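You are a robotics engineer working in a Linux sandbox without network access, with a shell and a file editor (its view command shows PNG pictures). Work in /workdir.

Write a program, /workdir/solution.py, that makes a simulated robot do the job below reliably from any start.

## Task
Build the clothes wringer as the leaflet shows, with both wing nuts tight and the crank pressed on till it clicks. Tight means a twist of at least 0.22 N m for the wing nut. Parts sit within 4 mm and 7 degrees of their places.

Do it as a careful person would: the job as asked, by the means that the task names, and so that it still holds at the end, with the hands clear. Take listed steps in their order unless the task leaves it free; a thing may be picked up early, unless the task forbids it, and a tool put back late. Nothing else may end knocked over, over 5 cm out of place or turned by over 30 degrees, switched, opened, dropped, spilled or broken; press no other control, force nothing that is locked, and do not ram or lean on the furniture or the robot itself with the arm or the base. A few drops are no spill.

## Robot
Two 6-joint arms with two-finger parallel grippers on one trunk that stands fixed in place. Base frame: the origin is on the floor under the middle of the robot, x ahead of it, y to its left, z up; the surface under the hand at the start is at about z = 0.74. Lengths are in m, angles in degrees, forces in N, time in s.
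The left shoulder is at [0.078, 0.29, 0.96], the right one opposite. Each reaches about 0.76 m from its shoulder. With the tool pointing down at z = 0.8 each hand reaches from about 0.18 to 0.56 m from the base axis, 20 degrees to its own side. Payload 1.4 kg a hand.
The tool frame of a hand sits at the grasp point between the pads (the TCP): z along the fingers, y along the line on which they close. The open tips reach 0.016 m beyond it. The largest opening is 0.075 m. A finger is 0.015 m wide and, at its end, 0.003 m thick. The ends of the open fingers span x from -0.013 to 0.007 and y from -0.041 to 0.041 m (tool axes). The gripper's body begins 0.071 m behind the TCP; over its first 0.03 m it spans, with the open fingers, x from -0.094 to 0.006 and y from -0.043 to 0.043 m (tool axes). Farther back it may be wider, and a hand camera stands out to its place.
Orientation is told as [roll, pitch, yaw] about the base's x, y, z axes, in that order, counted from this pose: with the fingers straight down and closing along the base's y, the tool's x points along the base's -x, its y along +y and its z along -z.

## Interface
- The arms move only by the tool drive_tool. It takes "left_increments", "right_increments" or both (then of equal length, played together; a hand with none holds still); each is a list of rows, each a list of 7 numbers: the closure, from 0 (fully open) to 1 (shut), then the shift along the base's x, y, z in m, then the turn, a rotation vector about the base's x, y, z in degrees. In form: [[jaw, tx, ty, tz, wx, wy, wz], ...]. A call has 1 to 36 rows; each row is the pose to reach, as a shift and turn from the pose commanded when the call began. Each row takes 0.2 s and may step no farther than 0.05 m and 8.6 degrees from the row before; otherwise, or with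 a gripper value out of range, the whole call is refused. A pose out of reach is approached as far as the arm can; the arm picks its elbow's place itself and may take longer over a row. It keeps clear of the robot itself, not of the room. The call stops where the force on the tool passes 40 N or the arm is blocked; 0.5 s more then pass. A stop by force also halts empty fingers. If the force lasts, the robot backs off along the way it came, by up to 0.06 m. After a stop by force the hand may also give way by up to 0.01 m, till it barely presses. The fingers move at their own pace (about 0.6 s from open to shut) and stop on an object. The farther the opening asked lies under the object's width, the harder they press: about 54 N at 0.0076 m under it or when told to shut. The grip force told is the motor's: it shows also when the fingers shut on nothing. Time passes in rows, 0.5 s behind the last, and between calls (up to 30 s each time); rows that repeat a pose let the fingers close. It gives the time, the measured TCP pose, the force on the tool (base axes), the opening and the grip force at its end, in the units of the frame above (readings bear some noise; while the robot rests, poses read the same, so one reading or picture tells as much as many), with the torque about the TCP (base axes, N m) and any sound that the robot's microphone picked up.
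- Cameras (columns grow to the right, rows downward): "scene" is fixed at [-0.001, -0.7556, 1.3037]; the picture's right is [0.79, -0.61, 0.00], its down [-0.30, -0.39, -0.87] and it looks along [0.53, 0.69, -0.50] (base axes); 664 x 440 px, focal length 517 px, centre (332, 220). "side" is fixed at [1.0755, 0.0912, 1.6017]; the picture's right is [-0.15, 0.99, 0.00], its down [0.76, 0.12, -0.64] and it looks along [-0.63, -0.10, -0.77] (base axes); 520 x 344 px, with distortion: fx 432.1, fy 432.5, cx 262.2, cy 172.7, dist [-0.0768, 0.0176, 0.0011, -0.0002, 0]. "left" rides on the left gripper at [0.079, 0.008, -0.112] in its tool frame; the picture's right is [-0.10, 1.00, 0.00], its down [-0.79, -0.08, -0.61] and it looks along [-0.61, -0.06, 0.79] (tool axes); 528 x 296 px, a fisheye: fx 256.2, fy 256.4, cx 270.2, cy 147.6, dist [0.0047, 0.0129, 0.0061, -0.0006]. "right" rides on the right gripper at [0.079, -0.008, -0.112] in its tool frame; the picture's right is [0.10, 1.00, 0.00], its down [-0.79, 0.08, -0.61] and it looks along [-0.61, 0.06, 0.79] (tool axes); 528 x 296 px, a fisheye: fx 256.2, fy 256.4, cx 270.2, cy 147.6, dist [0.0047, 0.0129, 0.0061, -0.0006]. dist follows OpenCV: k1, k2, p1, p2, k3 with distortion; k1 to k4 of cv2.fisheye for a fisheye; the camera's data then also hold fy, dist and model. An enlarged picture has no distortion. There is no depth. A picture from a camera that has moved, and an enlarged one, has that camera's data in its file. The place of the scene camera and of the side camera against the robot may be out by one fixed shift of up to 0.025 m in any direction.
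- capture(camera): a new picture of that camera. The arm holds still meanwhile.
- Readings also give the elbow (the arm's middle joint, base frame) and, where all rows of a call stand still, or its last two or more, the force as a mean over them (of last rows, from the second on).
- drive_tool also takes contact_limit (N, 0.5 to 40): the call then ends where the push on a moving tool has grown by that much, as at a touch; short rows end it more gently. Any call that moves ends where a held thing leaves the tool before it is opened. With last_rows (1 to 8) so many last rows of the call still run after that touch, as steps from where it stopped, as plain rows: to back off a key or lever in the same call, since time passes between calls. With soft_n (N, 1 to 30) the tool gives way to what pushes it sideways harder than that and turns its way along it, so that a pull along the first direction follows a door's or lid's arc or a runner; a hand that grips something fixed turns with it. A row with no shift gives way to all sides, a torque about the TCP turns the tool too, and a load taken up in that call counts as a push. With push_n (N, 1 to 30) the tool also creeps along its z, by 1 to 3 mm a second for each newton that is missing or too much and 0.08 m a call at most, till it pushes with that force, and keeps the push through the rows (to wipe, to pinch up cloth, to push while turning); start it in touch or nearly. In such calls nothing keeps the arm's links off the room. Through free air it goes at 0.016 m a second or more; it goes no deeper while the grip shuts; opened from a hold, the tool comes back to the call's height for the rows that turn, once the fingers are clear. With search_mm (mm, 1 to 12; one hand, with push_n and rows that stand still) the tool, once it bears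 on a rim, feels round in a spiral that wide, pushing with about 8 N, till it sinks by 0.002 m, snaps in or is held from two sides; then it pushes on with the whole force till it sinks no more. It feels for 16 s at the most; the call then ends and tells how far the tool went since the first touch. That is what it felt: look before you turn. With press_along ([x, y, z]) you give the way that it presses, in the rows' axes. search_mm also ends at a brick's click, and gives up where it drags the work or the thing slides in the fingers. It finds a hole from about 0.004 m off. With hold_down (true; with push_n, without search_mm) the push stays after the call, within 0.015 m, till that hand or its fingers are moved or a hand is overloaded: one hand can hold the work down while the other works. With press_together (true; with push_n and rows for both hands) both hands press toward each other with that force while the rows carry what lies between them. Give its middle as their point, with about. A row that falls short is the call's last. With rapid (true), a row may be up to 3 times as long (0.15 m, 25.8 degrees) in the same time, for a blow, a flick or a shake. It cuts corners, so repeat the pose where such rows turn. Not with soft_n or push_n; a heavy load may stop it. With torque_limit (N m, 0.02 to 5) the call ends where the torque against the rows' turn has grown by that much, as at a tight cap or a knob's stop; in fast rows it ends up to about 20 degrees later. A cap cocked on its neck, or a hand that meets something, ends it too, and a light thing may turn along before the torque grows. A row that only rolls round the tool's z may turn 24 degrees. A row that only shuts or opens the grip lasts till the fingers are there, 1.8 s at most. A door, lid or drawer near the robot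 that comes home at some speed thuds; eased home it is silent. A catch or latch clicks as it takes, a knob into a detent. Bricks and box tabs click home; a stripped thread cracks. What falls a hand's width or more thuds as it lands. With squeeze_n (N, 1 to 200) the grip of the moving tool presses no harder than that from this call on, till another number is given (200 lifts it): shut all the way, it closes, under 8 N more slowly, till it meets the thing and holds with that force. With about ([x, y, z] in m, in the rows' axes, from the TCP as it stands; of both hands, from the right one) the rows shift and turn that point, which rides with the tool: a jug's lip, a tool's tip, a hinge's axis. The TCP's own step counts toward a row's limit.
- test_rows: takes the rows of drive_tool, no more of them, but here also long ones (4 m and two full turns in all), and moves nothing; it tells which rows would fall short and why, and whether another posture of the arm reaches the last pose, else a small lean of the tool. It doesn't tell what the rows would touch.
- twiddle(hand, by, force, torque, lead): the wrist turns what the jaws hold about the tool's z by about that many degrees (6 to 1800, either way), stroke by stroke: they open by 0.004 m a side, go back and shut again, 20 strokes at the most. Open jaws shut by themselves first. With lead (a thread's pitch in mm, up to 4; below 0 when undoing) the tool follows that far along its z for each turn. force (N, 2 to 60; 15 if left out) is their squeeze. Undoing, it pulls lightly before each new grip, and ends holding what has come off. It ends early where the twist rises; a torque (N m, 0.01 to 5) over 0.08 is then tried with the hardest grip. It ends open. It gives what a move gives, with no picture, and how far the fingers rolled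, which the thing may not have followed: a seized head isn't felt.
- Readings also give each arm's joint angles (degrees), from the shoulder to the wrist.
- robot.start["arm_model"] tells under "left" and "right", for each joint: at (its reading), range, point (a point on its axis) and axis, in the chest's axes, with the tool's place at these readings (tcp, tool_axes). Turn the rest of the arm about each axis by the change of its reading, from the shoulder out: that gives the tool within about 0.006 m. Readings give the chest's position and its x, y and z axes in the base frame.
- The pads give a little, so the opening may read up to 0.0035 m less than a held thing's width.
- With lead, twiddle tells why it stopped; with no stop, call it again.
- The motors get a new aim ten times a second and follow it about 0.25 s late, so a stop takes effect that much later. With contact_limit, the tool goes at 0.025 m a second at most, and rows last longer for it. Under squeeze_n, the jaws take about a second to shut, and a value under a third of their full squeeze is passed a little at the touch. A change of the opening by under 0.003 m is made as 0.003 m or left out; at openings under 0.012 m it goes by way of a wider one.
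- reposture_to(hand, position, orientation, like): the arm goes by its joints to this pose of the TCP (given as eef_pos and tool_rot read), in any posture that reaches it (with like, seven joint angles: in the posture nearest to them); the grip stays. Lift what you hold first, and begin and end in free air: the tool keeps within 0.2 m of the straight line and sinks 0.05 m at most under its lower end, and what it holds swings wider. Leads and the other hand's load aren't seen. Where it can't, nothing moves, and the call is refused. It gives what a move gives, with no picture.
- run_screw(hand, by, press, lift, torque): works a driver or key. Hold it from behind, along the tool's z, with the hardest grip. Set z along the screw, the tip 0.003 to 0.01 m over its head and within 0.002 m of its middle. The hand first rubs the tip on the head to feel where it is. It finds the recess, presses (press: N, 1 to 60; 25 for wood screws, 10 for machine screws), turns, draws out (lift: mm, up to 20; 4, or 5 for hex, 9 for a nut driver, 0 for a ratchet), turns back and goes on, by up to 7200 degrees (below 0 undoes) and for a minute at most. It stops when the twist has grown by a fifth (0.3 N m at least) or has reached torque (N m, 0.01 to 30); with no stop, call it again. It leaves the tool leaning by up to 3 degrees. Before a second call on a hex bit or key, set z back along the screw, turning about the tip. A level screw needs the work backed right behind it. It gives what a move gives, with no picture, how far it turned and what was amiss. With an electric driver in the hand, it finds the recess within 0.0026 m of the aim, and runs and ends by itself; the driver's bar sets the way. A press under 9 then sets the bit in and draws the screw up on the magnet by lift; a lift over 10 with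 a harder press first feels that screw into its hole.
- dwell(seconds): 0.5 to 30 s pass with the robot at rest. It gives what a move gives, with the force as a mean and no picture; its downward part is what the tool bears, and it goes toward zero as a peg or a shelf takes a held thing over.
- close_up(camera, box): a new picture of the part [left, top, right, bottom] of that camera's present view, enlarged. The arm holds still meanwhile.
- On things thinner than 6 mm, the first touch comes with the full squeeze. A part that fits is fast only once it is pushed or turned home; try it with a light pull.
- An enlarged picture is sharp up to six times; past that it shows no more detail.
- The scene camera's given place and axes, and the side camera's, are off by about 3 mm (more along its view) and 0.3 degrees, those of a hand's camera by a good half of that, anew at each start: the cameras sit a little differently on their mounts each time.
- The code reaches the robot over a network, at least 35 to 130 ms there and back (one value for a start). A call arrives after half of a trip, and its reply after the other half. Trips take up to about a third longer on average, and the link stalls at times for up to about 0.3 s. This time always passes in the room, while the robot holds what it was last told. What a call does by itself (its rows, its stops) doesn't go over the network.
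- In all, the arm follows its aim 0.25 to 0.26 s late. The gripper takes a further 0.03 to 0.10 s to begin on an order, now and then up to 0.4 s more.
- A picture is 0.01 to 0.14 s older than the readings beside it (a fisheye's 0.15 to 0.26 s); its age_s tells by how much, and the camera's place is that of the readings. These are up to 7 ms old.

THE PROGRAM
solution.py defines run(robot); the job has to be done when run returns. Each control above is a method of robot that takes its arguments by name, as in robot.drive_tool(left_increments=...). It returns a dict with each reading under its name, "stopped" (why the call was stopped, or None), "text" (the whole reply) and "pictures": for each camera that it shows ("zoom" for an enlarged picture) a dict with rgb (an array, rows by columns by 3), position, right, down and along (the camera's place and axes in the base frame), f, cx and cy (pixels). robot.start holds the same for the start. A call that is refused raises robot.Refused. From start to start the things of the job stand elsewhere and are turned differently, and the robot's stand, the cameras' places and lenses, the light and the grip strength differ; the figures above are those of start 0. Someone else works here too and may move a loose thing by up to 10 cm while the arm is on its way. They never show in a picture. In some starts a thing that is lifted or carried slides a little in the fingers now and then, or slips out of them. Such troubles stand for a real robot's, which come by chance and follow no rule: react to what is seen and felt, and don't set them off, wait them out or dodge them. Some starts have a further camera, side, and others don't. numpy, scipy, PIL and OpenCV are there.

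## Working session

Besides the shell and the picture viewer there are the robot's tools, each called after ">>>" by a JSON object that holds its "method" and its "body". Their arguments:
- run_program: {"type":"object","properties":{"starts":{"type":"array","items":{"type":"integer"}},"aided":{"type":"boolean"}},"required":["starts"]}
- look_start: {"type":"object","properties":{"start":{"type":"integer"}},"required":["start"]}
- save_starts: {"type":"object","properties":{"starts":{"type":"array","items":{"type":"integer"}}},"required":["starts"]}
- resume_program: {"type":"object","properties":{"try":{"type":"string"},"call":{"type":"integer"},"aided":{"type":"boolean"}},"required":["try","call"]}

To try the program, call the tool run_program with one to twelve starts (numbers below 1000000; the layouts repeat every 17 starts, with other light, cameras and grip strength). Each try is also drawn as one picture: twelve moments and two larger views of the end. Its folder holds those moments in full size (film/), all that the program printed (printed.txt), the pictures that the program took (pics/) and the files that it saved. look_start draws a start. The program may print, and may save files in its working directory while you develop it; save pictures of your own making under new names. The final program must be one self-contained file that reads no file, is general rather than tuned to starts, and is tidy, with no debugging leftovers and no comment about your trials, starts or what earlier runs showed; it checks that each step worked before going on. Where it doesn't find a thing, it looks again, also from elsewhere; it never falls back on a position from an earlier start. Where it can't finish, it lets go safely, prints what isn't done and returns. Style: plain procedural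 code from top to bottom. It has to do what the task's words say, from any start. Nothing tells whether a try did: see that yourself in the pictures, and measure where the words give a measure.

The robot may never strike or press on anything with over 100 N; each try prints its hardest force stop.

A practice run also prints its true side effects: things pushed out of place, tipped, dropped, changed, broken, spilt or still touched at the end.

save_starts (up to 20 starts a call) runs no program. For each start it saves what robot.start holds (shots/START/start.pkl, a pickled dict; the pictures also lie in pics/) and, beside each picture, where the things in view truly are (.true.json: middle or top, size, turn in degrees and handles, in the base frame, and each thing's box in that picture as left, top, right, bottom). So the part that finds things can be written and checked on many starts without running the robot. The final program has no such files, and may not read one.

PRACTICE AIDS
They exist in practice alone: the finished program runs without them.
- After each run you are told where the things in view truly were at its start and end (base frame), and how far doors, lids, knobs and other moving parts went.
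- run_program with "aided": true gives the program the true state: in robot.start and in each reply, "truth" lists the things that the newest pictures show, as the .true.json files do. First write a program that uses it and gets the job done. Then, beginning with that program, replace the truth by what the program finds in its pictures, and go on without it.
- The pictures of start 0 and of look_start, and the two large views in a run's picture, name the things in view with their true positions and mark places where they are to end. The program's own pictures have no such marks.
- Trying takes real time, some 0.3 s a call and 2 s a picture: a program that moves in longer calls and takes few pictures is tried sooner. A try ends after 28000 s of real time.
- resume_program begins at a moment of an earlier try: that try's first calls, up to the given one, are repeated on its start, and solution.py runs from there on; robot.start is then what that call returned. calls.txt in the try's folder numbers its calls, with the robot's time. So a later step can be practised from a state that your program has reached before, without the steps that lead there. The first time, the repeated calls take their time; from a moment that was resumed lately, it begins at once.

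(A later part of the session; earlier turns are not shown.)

```bash
cd /workdir; cat src/30*.py src/40*.py
```

```text
# ---------------------------------------------------------------- fitting models to pictures

def make_view(picture):
    axes = np.column_stack([picture['right'], picture['down'], picture['along']])
    tones = cv2.GaussianBlur(np.log(picture['rgb'].astype(np.float32) + 25), (0, 0), 0.7)
    return SimpleNamespace(rgb=picture['rgb'], tones=tones, f=picture['f'], cx=picture['cx'], cy=picture['cy'],
                           pose=pose(picture['position'], Rotation.from_matrix(axes).as_matrix()),
                           screens=[], responses={})


def project(view, points):
    local = apply(inverse(view.pose), points)
    return local[..., :2] / np.maximum(local[..., 2:], 0.01) * view.f + (view.cx - 0.5, view.cy - 0.5)


def in_picture(view, pixels, border=4):
    return ((pixels > border) & (pixels < np.array(view.rgb.shape[1::-1]) - 1 - border)).all(-1)


def visible_edges(view, model, place, screens=(), most=500, anywhere=False):
    """Indices of the model's edge samples that the view shows; with anywhere, if nothing else were in the way."""
    eye = apply(inverse(place), view.pose[:3, 3])
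    rays = unit(eye - model.points)
    first, second = (rays * model.first).sum(1), (rays * model.second).sum(1)
    shown = np.where(model.sharp, np.maximum(first, second) > 0, first * second < 0)
    shown &= np.abs((rays * model.tangents).sum(1)) < 0.97
    index = np.flatnonzero(shown)
    if not anywhere:
        index = index[in_picture(view, project(view, apply(place, model.points[index])))]
    index = index[::len(index) // (2 * most) + 1]
    index = index[~hidden(model, eye, model.points[index])]
    if not anywhere:
        index = index[~screened(list(screens) + view.screens, view.pose[:3, 3], apply(place, model.points[index]))]
    return index


def edge_pixels(view, points, tangents):
    """Where edge samples lie in the picture, and the edges' normals there."""
    pixels = project(view, points)
    ways = unit(project(view, points + 0.1 * MM * tangents) - pixels)
    return pixels, ways[..., ::-1] * (1, -1)


def edge_slopes(view, points, normals, pivot):
    """How many pixels edge samples move along their normals for a shift of the pivot and a turn about it."""
    local = apply(inverse(view.pose), points)
    pull = np.column_stack([normals, -(normals * local[:, :2]).sum(1) / local[:, 2]])
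    pull = pull * view.f / local[:, 2:] @ view.pose[:3, :3].T
    return np.hstack([pull, np.cross(points - pivot, pull)])


def edge_candidates(view, pixels, normals, reach):
    """The edges that cross each sample's normal: their offsets in pixels and their strengths from 0 to 1."""
    across = np.arange(-reach - 2, reach + 3)[None, :, None, None] * normals[:, None, None]
    along = np.arange(-4, 5, 2)[None, None, :, None] * (normals[:, ::-1] * (1, -1))[:, None, None]
    grid = (pixels[:, None, None] + across + along).astype(np.float32).reshape(len(pixels), -1, 2)
    strips = cv2.remap(view.tones, grid, None, cv2.INTER_LINEAR, borderMode=cv2.BORDER_REPLICATE)
    strips = strips.reshape(len(pixels), -1, 5, 3)
    steps = strips[:, 2:] - strips[:, :-2]
    mean = steps.mean(2)
    slope = np.sqrt((mean ** 2).mean(2))
    scatter = np.sqrt(((steps - mean[:, :, None]) ** 2).mean((2, 3)))
    before, here, after = slope[:, :-2], slope[:, 1:-1], slope[:, 2:]
    offsets = np.arange(-reach, reach + 1) + ((after - before) / (4 * here - 2 * before - 2 * after + 1e-9)).clip(-1, 1)
    strengths = here ** 2 / (here ** 2 + 0.035 ** 2 + 2 * scatter[:, 1:-1] ** 2)
    return offsets, strengths * ((here >= before) & (here > after))


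def refine(views, bodies, pivot, slack, reaches=(12, 5, 3), screens=()):
    """Moves rigidly joined bodies, a list of (model, pose), until their edges meet the pictures' edges.

    The slack is the 6 x 6 spread of the shift of the pivot and of the turn about it (radians) that is
    believed possible. Returns the motion, the share of the edges that were met and the information gained.
    """
    belief = np.linalg.inv(slack)
    total, information, met, seen = np.zeros(6), belief, 0.0, 0.0
    motion = np.eye(4)
    for reach in reaches:
        slopes, offsets, strengths, weights = [], [], [], []
        placed = [(model, motion @ place) for model, place in bodies]
        for view in views:
            for number, (model, place) in enumerate(placed):
                index = visible_edges(view, model, place, list(screens) + placed[:number] + placed[number + 1:])
                if len(index) < 3:
                    continue
                points = apply(place, model.points[index])
                pixels, normals = edge_pixels(view, points, model.tangents[index] @ place[:3, :3].T)
                slopes.append(edge_slopes(view, points, normals, pivot + total[:3]))
                found = edge_candidates(view, pixels, normals, reach)
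                offsets.append(found[0])
                strengths.append(found[1])
                weights.append((model.lengths[index] * view.f / apply(inverse(view.pose), points)[:, 2] / 8).clip(0, 1))
        if not slopes:
            return SimpleNamespace(motion=motion, score=0.0, count=0.0, information=0 * belief)
        slopes, offsets, strengths, weights = map(np.concatenate, (slopes, offsets, strengths, weights))
        step = np.zeros(6)
        for width in np.geomspace(max(reach / 2, 1.2), max(reach / 6, 1.0), 7):
            misses = offsets - (slopes @ step)[:, None]
            likely = strengths * np.exp(-0.5 * (misses / width) ** 2)
            trust = weights * likely.sum(1) / (likely.sum(1) + 0.25) / (2 * width) ** 2
            miss = (likely * misses).sum(1) / (likely.sum(1) + 1e-9)
            information = slopes.T * trust @ slopes + belief
            step += np.linalg.solve(information, slopes.T @ (trust * miss) - belief @ (total + step))
        misses = offsets - (slopes @ step)[:, None]
        met, seen = weights @ (strengths * np.exp(-0.5 * (misses / 1.5) ** 2)).max(1), weights.sum()
        motion = moved(pose(pivot + total[:3]), step[:3], np.degrees(step[3:])) @ pose(-pivot - total[:3]) @ motion
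        total += step
    return SimpleNamespace(motion=motion, score=met / seen, count=seen, information=information - belief)


def spread_of(shift, degrees, axes=np.eye(3)):
    """A 6 x 6 spread from the uncertainties along and about three axes."""
    result = np.zeros((6, 6))
    result[:3, :3] = axes * (np.ones(3) * shift) ** 2 @ axes.T
    result[3:, 3:] = axes * np.radians(np.ones(3) * degrees) ** 2 @ axes.T
    return result


def responses(view, shrink):
    """Maps of how clear an edge is near each pixel, for eight directions, on a smaller picture."""
    if shrink not in view.responses:
        small = cv2.resize(view.tones, None, fx=1 / shrink, fy=1 / shrink, interpolation=cv2.INTER_AREA)
        dx, dy = cv2.Sobel(small, cv2.CV_32F, 1, 0) / 4, cv2.Sobel(small, cv2.CV_32F, 0, 1) / 4
        xx, xy, yy = (dx * dx).mean(2), (dx * dy).mean(2), (dy * dy).mean(2)
        power = xx + yy
        clear = power / (power + 0.06 ** 2 + 0.7 * cv2.GaussianBlur(power, (0, 0), 2.5))
        maps = []
        for angle in np.arange(8) * np.pi / 8:
            c, s = np.cos(angle), np.sin(angle)
            agree = (c * c * xx + 2 * c * s * xy + s * s * yy) / (power + 1e-9)
            layer = cv2.dilate((clear * agree ** 4).astype(np.float32), np.ones((2, 2)))
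            maps.append(cv2.GaussianBlur(layer, (0, 0), 0.8))
        view.responses[shrink] = np.array(maps)
    return view.responses[shrink]


def slide_scores(view, points, tangents, reach, shrink):
    """How well edge samples fit for each shift across the picture of up to reach small pixels."""
    pixels, normals = edge_pixels(view, points, tangents)
    maps = responses(view, shrink)
    ways = np.round(np.arctan2(normals[:, 1], normals[:, 0]) * 8 / np.pi).astype(int) % 8
    cells = np.round((pixels + 0.5) / shrink).astype(int)
    steps = np.arange(-reach, reach + 1)
    rows = (cells[:, 1, None] + steps).clip(0, maps.shape[1] - 1)
    columns = (cells[:, 0, None] + steps).clip(0, maps.shape[2] - 1)
    return maps[ways[:, None, None], rows[:, :, None], columns[:, None, :]].mean(0)


def best_shifts(scores, count):
    """The highest separate peaks of a map of slide_scores, as (score, shift in small pixels)."""
    rows, columns = np.nonzero(scores >= cv2.dilate(scores, np.ones((5, 5))))
    order = np.argsort(-scores[rows, columns])[:count]
    return [(scores[rows[k], columns[k]], np.array([columns[k], rows[k]]) - len(scores) // 2) for k in order]


def sideways(view, point, pixels):
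    """The shift, square to the view, that moves a point by so many pixels."""
    return view.pose[:3, :2] @ pixels * apply(inverse(view.pose), point)[2] / view.f


def either_way(span, step):
    count = round(min(span / step, 4))
    return np.linspace(-span, span, 2 * count + 1) if count else [0]


def register(view, body, pivot, slack, screens=(), tries=3):
    """Like refine for one body in one view, where it may lie as far off as the slack allows.

    It tries out shifts across the picture together with the two other motions that warp the body's image most.
    """
    model, place = body
    index = visible_edges(view, model, place, screens)
    if len(index) < 10:
        return SimpleNamespace(motion=np.eye(4), score=0.0, count=0.0, information=0 * slack)
    index = index[::len(index) // 250 + 1]
    points, tangents = apply(place, model.points[index]), model.tangents[index] @ place[:3, :3].T
    across, sight = view.pose[:3, :2], unit(pivot - view.pose[:3, 3])
    depth = max(0.05, apply(inverse(view.pose), pivot)[2])
    reach = min(120, 2 * np.sqrt(np.trace(across.T @ slack[:3, :3] @ across)) * view.f / depth)
    shrink = int(np.clip(reach / 20, 2, 4))
    others = np.column_stack([np.r_[sight, 0, 0, 0], np.eye(6)[:, 3:]])
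    others = others @ np.linalg.cholesky(others.T @ slack @ others)
    normals = edge_pixels(view, points, tangents)[1]
    warps = edge_slopes(view, points, normals, pivot) @ others
    _, sizes, modes = np.linalg.svd(warps - normals @ np.linalg.lstsq(normals, warps, rcond=0.05)[0], full_matrices=False)
    steps = 1.5 * shrink * np.sqrt(len(points)) / sizes
    guesses = []
    for first in either_way(1.8, steps[0]):
        for second in either_way(1.5, steps[1]):
            twist = others @ (first * modes[0] + second * modes[1])
            start = moved(pose(pivot), twist[:3], np.degrees(twist[3:])) @ pose(-pivot)
            scores = slide_scores(view, apply(start, points), tangents @ start[:3, :3].T, int(reach / shrink) + 1, shrink)
            guesses += [(score, shifted(start, sideways(view, pivot, shift * shrink))) for score, shift in best_shifts(scores, tries)]
    fits = []
    for _, guess in sorted(guesses, key=lambda entry: -entry[0])[:tries]:
        fit = refine([view], [(model, guess @ place)], apply(guess, pivot), slack, (5 * shrink, 3 * shrink, 4, 3), screens)
        fit.motion = fit.motion @ guess
        fits.append(fit)
    return max(fits, key=lambda fit: fit.score)


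# ---------------------------------------------------------------- the arms and what is known of the cell

cell = SimpleNamespace()

OPENING = 0.075
TOOL_DOWN = np.diag([-1.0, 1.0, -1.0])
LINKS = ((0, 0, 0), (0.02, 0, 0), (0, 0, 0.264), (0, 0, 0.2524), (0, 0, 0.0738), (0, 0, 0.1665))
AXES = (Z, Y, Y, Y, -X, Z)
TCP_ASIDE = 0.044
JOINT_LOW = np.array([-120, -85, 4, -74, -82, -118])
JOINT_HIGH = np.array([120, 115, 158, 101, 82, 118])
LAG = np.array([0.28, 0.75, 0.45, 0.25, 0.48, 0.38])
PLAY = 0.15
STIFFNESS = np.radians([70, 65, 45, 20, 10, 12])
MIDDLING = np.array([0, 25, 80, 45, 0, 0])


def link_poses(arm, joints):
    """The poses of the arm's foot and its six links, for one posture or many; the last is the tool's."""
    poses = [pose(arm.foot + 0 * joints[..., :3])]
    for link, axis, angle in zip(LINKS, AXES, joints.T):
        poses.append(poses[-1] @ pose(link, rot(axis, angle)))
    return poses[:-1] + [poses[-1] @ pose(TCP_ASIDE * X)]


def tool_at(arm, joints):
    return link_poses(arm, joints)[-1]


def joints_for(arm, tools):
    """The joint angles for one or many tool poses; out of reach, the elbow's angle is negative."""
    x, z = tools[..., :3, 0], tools[..., :3, 2]
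    centre = tools[..., :3, 3] - TCP_ASIDE * x - LINKS[5][2] * z - arm.foot
    heading = np.arctan2(centre[..., 1], centre[..., 0])
    out = np.stack([np.cos(heading), np.sin(heading), 0 * heading], -1)
    swing = np.arcsin((z * np.cross(Z, out)).sum(-1).clip(-1, 1))
    pitch = np.arctan2((z * out).sum(-1), z[..., 2]) % (2 * np.pi)
    reach = (centre * out).sum(-1) - LINKS[1][0] - LINKS[4][2] * np.sin(pitch)
    height = centre[..., 2] - LINKS[4][2] * np.cos(pitch)
    upper, fore = LINKS[2][2], LINKS[3][2]
    bend = (reach ** 2 + height ** 2 - upper ** 2 - fore ** 2) / (2 * upper * fore)
    elbow = np.where(bend < 1, np.arccos(bend.clip(-1, 1)), 1 - bend)
    shoulder = np.arctan2(reach, height) - np.arctan2(fore * np.sin(elbow), upper + fore * np.cos(elbow))
    unrolled = np.cos(pitch)[..., None] * out - np.sin(pitch)[..., None] * Z
    roll = np.arctan2((x * np.cross(z, unrolled)).sum(-1), (x * unrolled).sum(-1))
    return np.degrees(np.stack([heading, shoulder, elbow, pitch - shoulder - elbow, swing, roll], -1))


def leeway(joints):
    """Degrees to the nearest joint limit; near a stretched elbow they count less."""
    room = np.minimum(joints - JOINT_LOW, JOINT_HIGH - joints)
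    return np.minimum(room.min(-1), (joints[..., 2] - 14) / 2)


def tool_pose(position, tilt=0, yaw=0, roll=0):
    """A tool pose that points down, rolled about itself, tilted away from the robot and then turned."""
    return pose(position, rot(Z, yaw) @ rot(Y, -tilt) @ rot(Z, roll) @ TOOL_DOWN)


def take_readings(reply):
    for arm in cell.arms:
        angles = Rotation.from_euler('xyz', reply[arm.name + '_tool_rot'], degrees=True)
        arm.reading = pose(reply[arm.name + '_eef_pos'], angles.as_matrix() @ TOOL_DOWN)
        arm.joints = joints_for(arm, arm.reading)
        arm.width = reply[arm.name + '_gripper_width']
        arm.force = np.array(reply[arm.name + '_wrist_force'])
        arm.torque = np.array(reply[arm.name + '_torque'])


def other_arm(arm):
    return cell.arms[arm is cell.arms[0]]


# The motors' readings miss the true poses. A Kalman filter learns a small twist of every link of both arms
# from the pictures. It also holds the errors of the frame's pose and of the subject, the part in work.

ARM_ERRORS = 59
FRAME_ERRORS = slice(2 * ARM_ERRORS, 2 * ARM_ERRORS + 6)
SUBJECT_ERRORS = slice(2 * ARM_ERRORS + 6, 2 * ARM_ERRORS + 12)
LOCAL_DOUBT = np.r_[[1.2 * MM] * 3, [np.radians(0.25)] * 3]


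def arm_doubts():
    """The sizes expected of the links' twists, of the joints' sag and play and of what these leave unexplained."""
    twists = [np.r_[[2 * MM] * 3, np.radians((0.5 if link < 4 else 1.5) + 1.5 * np.abs(axis))]
              for link, axis in enumerate((0 * Z, *AXES))]
    return np.r_[np.concatenate(twists), np.radians([0.2, 0.2, 0.5, 0.5, 0.5] + [PLAY] * 6), LOCAL_DOUBT]


def carried(place, point):
    """Turns a twist in the axes of a pose into the shift of a point and the turn, in base axes."""
    axes = place[..., :3, :3]
    return np.block([[axes, np.cross(axes, (point - place[..., :3, 3])[..., None], axis=-2)], [0 * axes, axes]])


def error_effects(arm, joints, point):
    """How each of the arm's errors shifts a point that rides with the tool, and turns the tool."""
    links = link_poses(arm, joints)
    effects = [carried(link, point) for link in links]
    origins = np.array([link[..., :3, 3] for link in links])
    hinges = np.stack([effect[..., 3:] @ axis for effect, axis in zip(effects[1:], AXES)], -1)
    masses = ((1.4, origins[2:4].mean(0)), (1.0, origins[3:5].mean(0)), (1.2, origins[5:].mean(0)))
    for joint in range(1, 6):
        load = sum(mass * np.cross(centre - origins[joint + 1], -9.8 * Z) for mass, centre in masses[min(joint - 1, 2):])
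        effects.append(hinges[..., [joint]] * (load * hinges[..., 3:, joint]).sum(-1)[..., None, None])
    return np.concatenate(effects + [hinges * arm.play, carried(pose(origins[6]), point)], -1)


def true_pose(arm, reading=None):
    reading = arm.reading if reading is None else reading
    error = error_effects(arm, joints_for(arm, reading), reading[..., :3, 3]) @ cell.errors[arm.errors]
    return moved(reading, error[..., :3], np.degrees(error[..., 3:]))


def reading_for(arm, true):
    reading = true
    for _ in range(4):
        reading = moved(reading, *difference(true, true_pose(arm, reading)))
    return reading


def postures_for(arm, trues):
    """The joint angles for many true poses, roughly: the arm's errors are taken for mere offsets of its joints."""
    return joints_for(arm, trues) + MIDDLING - joints_for(arm, true_pose(arm, tool_at(arm, MIDDLING)))


def age_errors():
    """The unexplained part of an arm's error fades as the arm leaves the posture where it was seen."""
    for arm in cell.arms:
        kept = np.exp(-np.linalg.norm(arm.joints - arm.seen_joints) / 100 - 0.02)
        local = np.arange(arm.errors.stop - 6, arm.errors.stop)
        cell.errors[local] *= kept
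        cell.doubt[local] *= kept
        cell.doubt[:, local] *= kept
        cell.doubt[local, local] += (1 - kept ** 2) * LOCAL_DOUBT ** 2
        arm.seen_joints = arm.joints


def set_doubt(errors, spread):
    cell.doubt[errors] = cell.doubt[:, errors] = 0
    cell.doubt[errors, errors] = spread


def make_thing(kind, place, holder=None):
    """A part's pose is kept relative to its holder: an arm, the frame, or none for a loose part.

    Borne is the weight (N) with which it hangs on a hand.
    """
    return SimpleNamespace(kind=kind, model=FRAME if kind == 'frame' else MODELS[kind], pose=place, holder=holder,
                           borne=0.0, spins=np.zeros(len(COILS)))


def place_of(thing):
    if thing.holder is None:
        return thing.pose
    return (cell.frame.pose if thing.holder is cell.frame else true_pose(thing.holder)) @ thing.pose


def hand_over(thing, holder):
    """Keeps the thing where it is, but relative to another holder."""
    place = place_of(thing)
    thing.pose, thing.holder = np.eye(4), holder
    thing.pose = inverse(place_of(thing)) @ place


def held_by(holder):
    return [thing for thing in cell.things if thing.holder is holder]


def bodies_of(things):
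    return [(thing.model, place_of(thing)) for thing in things]


def gripper(width):
    return [(FINGERS[side], pose(side * width / 2 * Y)) for side in (1, -1)] + [(HAND, np.eye(4)), (CAMERA, np.eye(4))]


def arm_bodies(arm, tool=None, width=None):
    """The gripper, the wrist and the forearm, as they are or as they would be at a true pose."""
    links = link_poses(arm, arm.joints if tool is None else postures_for(arm, tool))
    tool, width = (true_pose(arm), arm.width) if tool is None else (tool, width)
    return [(model, tool @ offset) for model, offset in gripper(width)] + [(WRIST, links[4]), (FOREARM, links[3])]


def set_up(robot):
    cell.robot = robot
    cell.arms = [SimpleNamespace(name=name, side=side, foot=np.array([0.06, 0.3 * side, 0]) + robot.start['chest position'],
                                 errors=slice(number * ARM_ERRORS, (number + 1) * ARM_ERRORS), sag=np.zeros(6),
                                 play=np.zeros(6), tried=[])
                 for number, (name, side) in enumerate((('left', 1), ('right', -1)))]
    take_readings(robot.start)
    for arm in cell.arms:
        arm.lens = robot.start['pictures'][arm.name]
        arm.mount = inverse(arm.reading) @ make_view(arm.lens).pose
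        arm.command = arm.sent = arm.reading
        arm.opening, arm.seen_joints = min(arm.width, OPENING), arm.joints
    cell.doubt = np.diag(np.r_[arm_doubts(), arm_doubts(), np.zeros(12)] ** 2)
    cell.errors = np.zeros(len(cell.doubt))
    cell.frame, cell.subject, cell.things, cell.fixtures = None, None, [], [(STAND, np.eye(4))]
    cell.table = 0.74
```

```bash
cd /workdir; cat src/50*.py src/60*.py
```

```text
# ---------------------------------------------------------------- moving

def follow_play(arm, commands):
    """Keeps track of the side of its play on which each joint will lie after these commands."""
    motor = arm.joints
    for joints in joints_for(arm, np.array(commands)) - arm.sag:
        step = motor.clip(joints - LAG - 0.1, joints + LAG + 0.1) - motor
        motor, arm.play = motor + step, (arm.play + step / PLAY).clip(-1, 1)


def braced(arm, commands):
    """The commands, raised by as much as the soft joints give way under the weight of what the hand bears."""
    joints = joints_for(arm, np.array(commands))
    links = link_poses(arm, joints)
    links[6], tools = links[6] @ pose(-TCP_ASIDE * X), links[6]
    for thing in held_by(arm):
        centres = apply(tools @ thing.pose, thing.model.centre[None])[:, 0]
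        levers = [(link[:, :3, :3] @ axis * np.cross(centres - link[:, :3, 3], Z)).sum(1) for link, axis in zip(links[1:], AXES)]
        joints = joints + thing.borne * np.transpose(levers) / STIFFNESS
    return list(tool_at(arm, joints))


def drive(arm, commands, pace=0.04, **options):
    """Leads the arm through commanded poses, at most pace (m) a row. Returns why it was stopped, if it was."""
    follow_play(arm, commands)
    path, corners = [], braced(arm, commands)
    for start, end in zip([arm.sent] + corners, corners):
        length, angle = gap(start, end)
        count = int(max(length / pace, angle / min(7.5, 400 * pace))) + 1
        path += [blend(start, end, step / count) for step in range(1, count + 1)]
    while path:
        count = next((n for n, place in enumerate(path) if n == 36 or gap(place, arm.sent)[1] > 95), len(path))
        closure = float(np.clip(1 - arm.opening / OPENING, 0, 1))
        rows = [[closure, *np.concatenate(difference(place, arm.sent)).tolist()] for place in path[:count]]
        reply = cell.robot.drive_tool(**{arm.name + '_increments': rows}, **options)
        take_readings(reply)
        if reply['stopped']:
            arm.command = arm.sent = arm.reading
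            return reply['stopped']
        arm.sent, path = path[count - 1], path[count:]
    arm.command = commands[-1]
    return None


def drive_freely(arm, commands, pace=0.04):
    stopped = drive(arm, commands, pace)
    if stopped:
        raise RuntimeError(f'the {arm.name} arm was stopped: {stopped}')


def set_jaws(arm, opening, **options):
    arm.opening = min(opening, OPENING)
    drive(arm, [arm.command], **options)


def joint_line(start, end, step=5):
    return np.linspace(start, end, int(np.abs(end - start).max() / step) + 2)[1:]


def leading(arm, postures):
    """Commands that lead each joint by its sag and by the lag that its friction gives, and the joints' last ways."""
    ways = np.zeros(6)
    last, commands = arm.joints, []
    lead = joints_for(arm, arm.command) - arm.joints
    for joints in postures:
        moving = np.abs(joints - last) > 0.15
        ways, last = np.where(moving, np.sign(joints - last), ways), np.where(moving, joints, last)
        commands.append(tool_at(arm, joints + np.where(ways == 0, lead, arm.sag + ways * LAG)))
    return commands, ways


def follow(arm, postures, pace=0.04):
    """Moves through joint postures in free air."""
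    commands, ways = leading(arm, postures)
    drive_freely(arm, commands + commands[-1:], pace)
    if gap(arm.reading, tool_at(arm, postures[-1]))[0] > 0.02:
        drive(arm, [arm.reading])
        raise RuntimeError(f'the {arm.name} arm fell short of its goal')
    arm.sag = arm.sag + 0.6 * np.abs(ways) * (postures[-1] - arm.joints).clip(-1, 1)


def glide(arm, *targets, pace=0.02):
    """Moves the tool along straight lines through true poses."""
    start, postures = arm.reading, []
    for target in targets:
        end = reading_for(arm, target)
        length, angle = gap(start, end)
        count = int(max(length / pace, angle / 6)) + 1
        postures += [joints_for(arm, blend(start, end, step / count)) for step in range(1, count + 1)]
        start = end
    follow(arm, postures, 1.5 * pace)


def work(arm, targets, pace=0.04, **options):
    """Moves the tool through true poses while it is in touch with something. Returns why it was stopped, if it was."""
    return drive(arm, leading(arm, [joints_for(arm, reading_for(arm, target)) for target in targets])[0], pace, **options)


def settle(arm, target, way=-Z, run_up=0.014):
    """Brings the tool to a true pose with a slow run-up along the way.

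    The joints stick, slip and have play. They only come to rest alike if they always arrive from the same side.
    """
    wanted = reading_for(arm, target)
    run = joints_for(arm, wanted) - joints_for(arm, shifted(wanted, -run_up * way))
    ways = np.where(np.abs(run) > 0.1, np.sign(run), (1, 1, 1, 1, -1, -1))
    play, arm.play = arm.play, ways
    joints = joints_for(arm, reading_for(arm, target))
    arm.play = play
    run = ways * np.maximum(np.abs(run), 2 * PLAY + 0.25)
    aim = joints + arm.sag + ways * LAG
    start = aim - run - 2 * ways * LAG
    drive_freely(arm, [tool_at(arm, posture) for posture in (start, start, *(aim - share * run for share in (0.7, 0.45, 0.25, 0.1, 0, 0)))])
    arm.sag = arm.sag + 0.6 * (joints - arm.joints).clip(-1, 1)


def surroundings(arm, but=()):
    """The bodies that the arm must keep clear of."""
    things = [thing for thing in cell.things if thing.holder is not arm and not any(thing is other for other in but)]
    return bodies_of(things) + cell.fixtures + arm_bodies(other_arm(arm))


def height_of(movers, places):
    """The height of the movers' lowest corner at each place."""
    corners = np.vstack([apply(offset, model.corners) for model, offset in movers])
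    return (places[:, 2, :3] @ corners.T).min(1) + places[:, 2, 3]


def room_along(arm, postures, width=None):
    """The clearance of the arm, with what it holds, at each of the postures."""
    links = link_poses(arm, np.array(postures))
    tools = true_pose(arm, links[6])
    movers = gripper(arm.width if width is None else width) + [(thing.model, thing.pose) for thing in held_by(arm)]
    obstacles = surroundings(arm)
    cap = 0.025
    return np.minimum.reduce([clearance(movers, tools, obstacles, cap), height_of(movers, tools) - cell.table - 8 * MM,
                              clearance([(WRIST, np.eye(4))], links[4], obstacles, cap),
                              clearance([(FOREARM, np.eye(4))], links[3], arm_bodies(other_arm(arm)), cap)])


def ways_off(arm, reading):
    """Runs of postures that lead from a pose into more open space, nearest first."""
    back = -reading[:3, 2]
    homeward = unit((arm.foot - reading[:3, 3]) * (1, 1, 0))
    runs = [[]]
    for shift in (0.04 * Z, 0.05 * back, 0.1 * Z, 0.07 * (Z + homeward), 0.11 * back, 0.18 * Z, 0.05 * Z - 0.12 * X,
                  0.1 * Z - 0.18 * X, 0.15 * Z + 0.1 * homeward, 0.25 * Z + 0.1 * homeward, 0.12 * Z + 0.2 * homeward):
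        run = [joints_for(arm, shifted(reading, share * shift)) for share in (0.25, 0.5, 0.75, 1)]
        if leeway(np.array(run)).min() > -3:
            runs.append(run)
    return runs


def route(arm, goal, worst=150):
    """The joint postures of a short and roomy way to a true pose, or None if all ways are worse than allowed."""
    start, end = arm.joints, joints_for(arm, reading_for(arm, goal))
    if leeway(end) < -4:
        return None
    ends = tool_at(arm, np.array([start, end]))
    tight = room_along(arm, [start, end])
    marks = np.array([(0, 0, 0), (0.05, 0, -0.06), (-0.05, 0.04, -0.06)])

    def lines(corners):
        return np.vstack([joint_line(a, b, 2.0) for a, b in zip(corners, corners[1:])])

    def length(corners):
        return np.abs(np.diff(corners, axis=0)[:, :4]).max(1).sum()

    def narrowness(corners, every=1):
        """A cost for passing near things, other than by leaving or entering the two ends."""
        if len(corners) == 1:
            return 0.0
        postures = lines(corners)[::-every]
        away = np.linalg.norm(apply(tool_at(arm, postures), marks)[:, None] - apply(ends, marks), axis=3).max(2)
        room = room_along(arm, postures)
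        least = room[room < (np.minimum(tight, 0.012) - 2.5 * MM + np.maximum(0.12 * away, 0.3 * away - 0.006)).min(1)].min(initial=0.02)
        return 1 / max(least + 2 * MM, 1e-9) - 1 / 0.022

    outs = [(run, narrowness(run)) for run in ([start] + run for run in ways_off(arm, ends[0]))]
    ins = [(run, narrowness(run)) for run in (run[::-1] + [end] for run in ways_off(arm, ends[1]))]
    plans = []
    for out, leaving in outs:
        for into, entering in ins:
            middle = (out[-1] + into[0]) / 2
            raised = np.r_[middle[0], -15, 80, 85, middle[4:]]
            for via in ([], [(middle + raised) / 2], [raised]):
                plans.append((length(out + via + into) + leaving + entering + 10 * len(via), out, via, into))
    best, limit = None, length([start, end]) + worst
    for cost, out, via, into in sorted(plans, key=lambda plan: plan[0]):
        crossing = [out[-1], *via, into[0]]
        if cost < limit and cost + narrowness(crossing, 6) < limit and cost + narrowness(crossing) < limit:
            best, limit = out + via + into, cost + narrowness(crossing)
    return None if best is None else lines(best)


def travel(arm, goal, postures=None):
    """Moves along a route, the slower the less room it has."""
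    postures = route(arm, goal, 1500) if postures is None else postures
    if postures is None:
        raise RuntimeError(f'no clear way for the {arm.name} arm')
    postures = np.vstack([arm.joints, postures])
    points = tool_at(arm, postures)
    steps = np.array([max(length / 0.035, angle / 6.5) for length, angle in map(gap, points, points[1:])])
    room = minimum_filter1d(room_along(arm, postures), 4)[1:]
    times = np.r_[0, np.cumsum(steps / np.interp(room, (0.003, 0.012, 0.024), (0.16, 0.33, 1)))]
    moments = np.linspace(0, times[-1], int(times[-1]) + 2)[1:]
    follow(arm, np.column_stack([np.interp(moments, times, column) for column in postures.T]), 0.048)


def rest_pose(arm):
    return tool_pose((0.27, 0.42 * arm.side, 1.05), 20, 25 * arm.side)


def park(arm):
    if gap(true_pose(arm), rest_pose(arm))[0] > 0.04:
        travel(arm, rest_pose(arm))


# ---------------------------------------------------------------- looking with the hands' cameras

GOOD_FIT = 0.42


def in_lens(arm, point):
    """Where the hand's fisheye shows a point, and whether that is within its picture."""
    local = apply(inverse(true_pose(arm) @ arm.mount), point)
    pixel = (arm.lens['cx'], arm.lens['cy']) + arm.lens['f'] * np.arctan2(np.hypot(*local[:2]), local[2]) * unit(local[:2])
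    return pixel, ((pixel > 0) & (pixel < arm.lens['rgb'].shape[1::-1])).all()


def snap(arm, point, radius):
    """An enlarged picture of what lies within the radius of a point."""
    distance = np.linalg.norm(point - apply(true_pose(arm), arm.mount[:3, 3]))
    half = np.clip(arm.lens['f'] * np.arctan2(radius, distance), 25, 145)
    middle = in_lens(arm, point)[0].clip(half, np.array(arm.lens['rgb'].shape[1::-1]) - half)
    box = [int(edge) for edge in (*(middle - half), *(middle + half))]
    view = make_view(cell.robot.close_up(camera=arm.name, box=box)['pictures']['zoom'])
    view.arm, view.reading, view.width, view.other_arm = arm, arm.reading, arm.width, arm_bodies(other_arm(arm))
    age_errors()
    update_view(view)
    return view


def update_view(view):
    tool = true_pose(view.arm, view.reading)
    view.pose = tool @ view.arm.mount
    view.screens = [(model, tool @ offset) for model, offset in gripper(view.width)[:3]] + view.other_arm


def find_fingers(arm):
    """Corrects the camera's place on the hand from where it shows the fingers."""
    view = snap(arm, apply(true_pose(arm), -0.015 * Z), 0.06)
    view.pose, view.screens = arm.mount, [(HAND, np.eye(4))]
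    fit = refine([view], gripper(arm.width)[:2], arm.mount[:3, 3], spread_of(2 * MM, 0.15), (14, 8, 4, 3))
    if fit.score > 0.3:
        arm.mount = inverse(fit.motion) @ arm.mount


def effects_on(thing, pivot):
    """How the filter's errors shift a thing's point and turn the thing."""
    effects = np.zeros((6, len(cell.errors)))
    if cell.frame in (thing, thing.holder):
        effects[:, FRAME_ERRORS] = carried(cell.frame.pose, pivot)
    elif thing.holder is not None:
        effects[:, thing.holder.errors] = error_effects(thing.holder, thing.holder.joints, pivot)
    if thing is cell.subject:
        effects[:, SUBJECT_ERRORS] = carried(place_of(thing) @ pose(thing.model.centre), pivot)
    return effects


def doubt_against_frame(thing, pivot):
    effects = effects_on(thing, pivot) - effects_on(cell.frame, pivot)
    return effects @ cell.doubt @ effects.T


def take_up(thing, shift, degrees):
    """Makes the thing the subject, its pose in doubt by so much along and about the base's axes."""
    cell.subject = thing
    set_doubt(SUBJECT_ERRORS, spread_of(shift, degrees, place_of(thing)[:3, :3].T))


def upset(thing):
    """What the filter's doubt grows by if the frame has slid on the table, or the subject has been shifted."""
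    extra = np.zeros_like(cell.doubt)
    if thing is cell.frame:
        extra[FRAME_ERRORS, FRAME_ERRORS] = spread_of((8 * MM, 8 * MM, 0.1 * MM), (0.02, 0.02, 2))
    else:
        extra[SUBJECT_ERRORS, SUBJECT_ERRORS] = spread_of(6 * MM, min(10, 0.3 / thing.model.size))
    return extra


def fit_in(view, thing, doubt):
    """Fits a thing to the view near its expected pose. The evidence weighs the edges met against the surprise."""
    place = place_of(thing)
    screens = bodies_of(other for other in cell.things if other is not thing)
    shown = visible_edges(view, thing.model, place, screens)
    pivot = apply(place, thing.model.points[shown].mean(0) if len(shown) else thing.model.centre)
    effects = effects_on(thing, pivot)
    effects[:, view.arm.errors] -= error_effects(view.arm, joints_for(view.arm, view.reading), pivot)
    expected = effects @ doubt @ effects.T
    fit = register(view, (thing.model, place), pivot, 2 * expected + spread_of(0.7 * MM, 0.3), screens)
    shift, spin = difference(fit.motion @ pose(pivot), pose(pivot))
    depth = np.linalg.norm(pivot - view.pose[:3, 3])
    flaws = spread_of(depth * np.array([0.001, 0.001, 0.003]), 0.1 + 0.01 / thing.model.size, view.pose[:3, :3])
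    fit.twist, fit.effects, fit.doubt = np.r_[shift, np.radians(spin)], effects, doubt
    fit.weight = np.linalg.solve(np.eye(6) + fit.information @ (flaws + expected), fit.information)
    fit.evidence = fit.count * (fit.score - GOOD_FIT + 0.05 * (thing.kind == 'spring')) - fit.twist @ fit.weight @ fit.twist / 3
    return fit


def learn(view, fit):
    """Updates the filter, and the poses that it looks after, with a fit."""
    linked = fit.doubt @ fit.effects.T
    cell.errors += linked @ fit.weight @ fit.twist
    cell.doubt = fit.doubt - linked @ fit.weight @ linked.T
    cell.doubt = (cell.doubt + cell.doubt.T) / 2
    for body, errors, centre in ((cell.frame, FRAME_ERRORS, 0), (cell.subject, SUBJECT_ERRORS, 1)):
        if body is not None:
            pivot, twist = pose(centre * body.model.centre), cell.errors[errors]
            body.pose = body.pose @ pivot @ pose(twist[:3], rot(np.degrees(twist[3:]))) @ inverse(pivot)
        cell.errors[errors] = 0
    update_view(view)


def observe(view, thing, least=3):
    """Measures the frame or the subject in the view. Tells whether there was enough evidence of it."""
    fit = fit_in(view, thing, cell.doubt)
    if fit.count > 25 and (fit.score < 0.62 or fit.twist @ fit.weight @ fit.twist > 20):
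        bolder = fit_in(view, thing, cell.doubt + upset(thing))
        bolder.evidence -= 6 + 0.06 * bolder.count
        fit = max(fit, bolder, key=lambda fit: fit.evidence)
    if fit.evidence > least:
        learn(view, fit)
    return fit.evidence > least


def directions(leans, bearings):
    """Unit vectors that lean from the vertical by so many degrees, toward each of the bearings."""
    return [rot(Z, bearing) @ rot(Y, lean) @ Z for lean in leans for bearing in bearings]


def facing(side):
    """A rotation whose z axis points against the side."""
    return Rotation.align_vectors([-side], [Z])[0].as_matrix()


def look_from(arm, point, distance, sides, costs=None, avoid=()):
    """Moves the camera to see a point from one of the sides, the cheaper or else the earlier the better.

    Tells whether it could.
    """
    tools, merits = [], []
    for side, cost in zip(sides, np.linspace(0, 15, len(sides)) if costs is None else costs):
        for raised in (15, 5):
            tools += list(pose(point + distance * side, rot(side, np.arange(0, 360, 20)) @ facing(side) @ rot(X, -raised)))
            merits += [raised / 3 - cost] * 18
    tools = np.array(tools) @ inverse(arm.mount)
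    joints = postures_for(arm, tools)
    merits += leeway(joints).clip(None, 12) - np.abs(joints - arm.joints).max(1) / 20 - np.abs(joints[:, 5]) / 15
    movers = gripper(arm.width) + [(thing.model, thing.pose) for thing in held_by(arm)]
    usable = np.flatnonzero((leeway(joints) > 2) & (height_of(movers, tools) > cell.table + 0.03))
    usable = usable[clearance(movers, tools[usable], surroundings(arm) + list(avoid), 0.025) > 0.02]
    for index in usable[np.argsort(-merits[usable])][:12]:
        postures = route(arm, tools[index]) if room_along(arm, joints[[index]])[0] > 0.018 else None
        if postures is not None:
            travel(arm, tools[index], postures)
            return True
    return False


def blur_from(eye, point, thing, screens):
    """The 6 x 6 spread that a close picture of a point, taken from the eye, would leave in a thing's pose."""
    view = SimpleNamespace(pose=pose(eye, facing(unit(eye - point))), f=264 / 0.06 * np.linalg.norm(eye - point), cx=264, cy=264,
                           rgb=np.empty((528, 528, 0)), screens=screens)
    place, information = place_of(thing), inverse(spread_of(0.02, 10))
    index = visible_edges(view, thing.model, place, bodies_of(other for other in cell.things if other is not thing), most=150)
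    if len(index):
        points = apply(place, thing.model.points[index])
        slopes = edge_slopes(view, points, edge_pixels(view, points, thing.model.tangents[index] @ place[:3, :3].T)[1], point)
        information += slopes.T @ slopes / 20
    return inverse(information)
```

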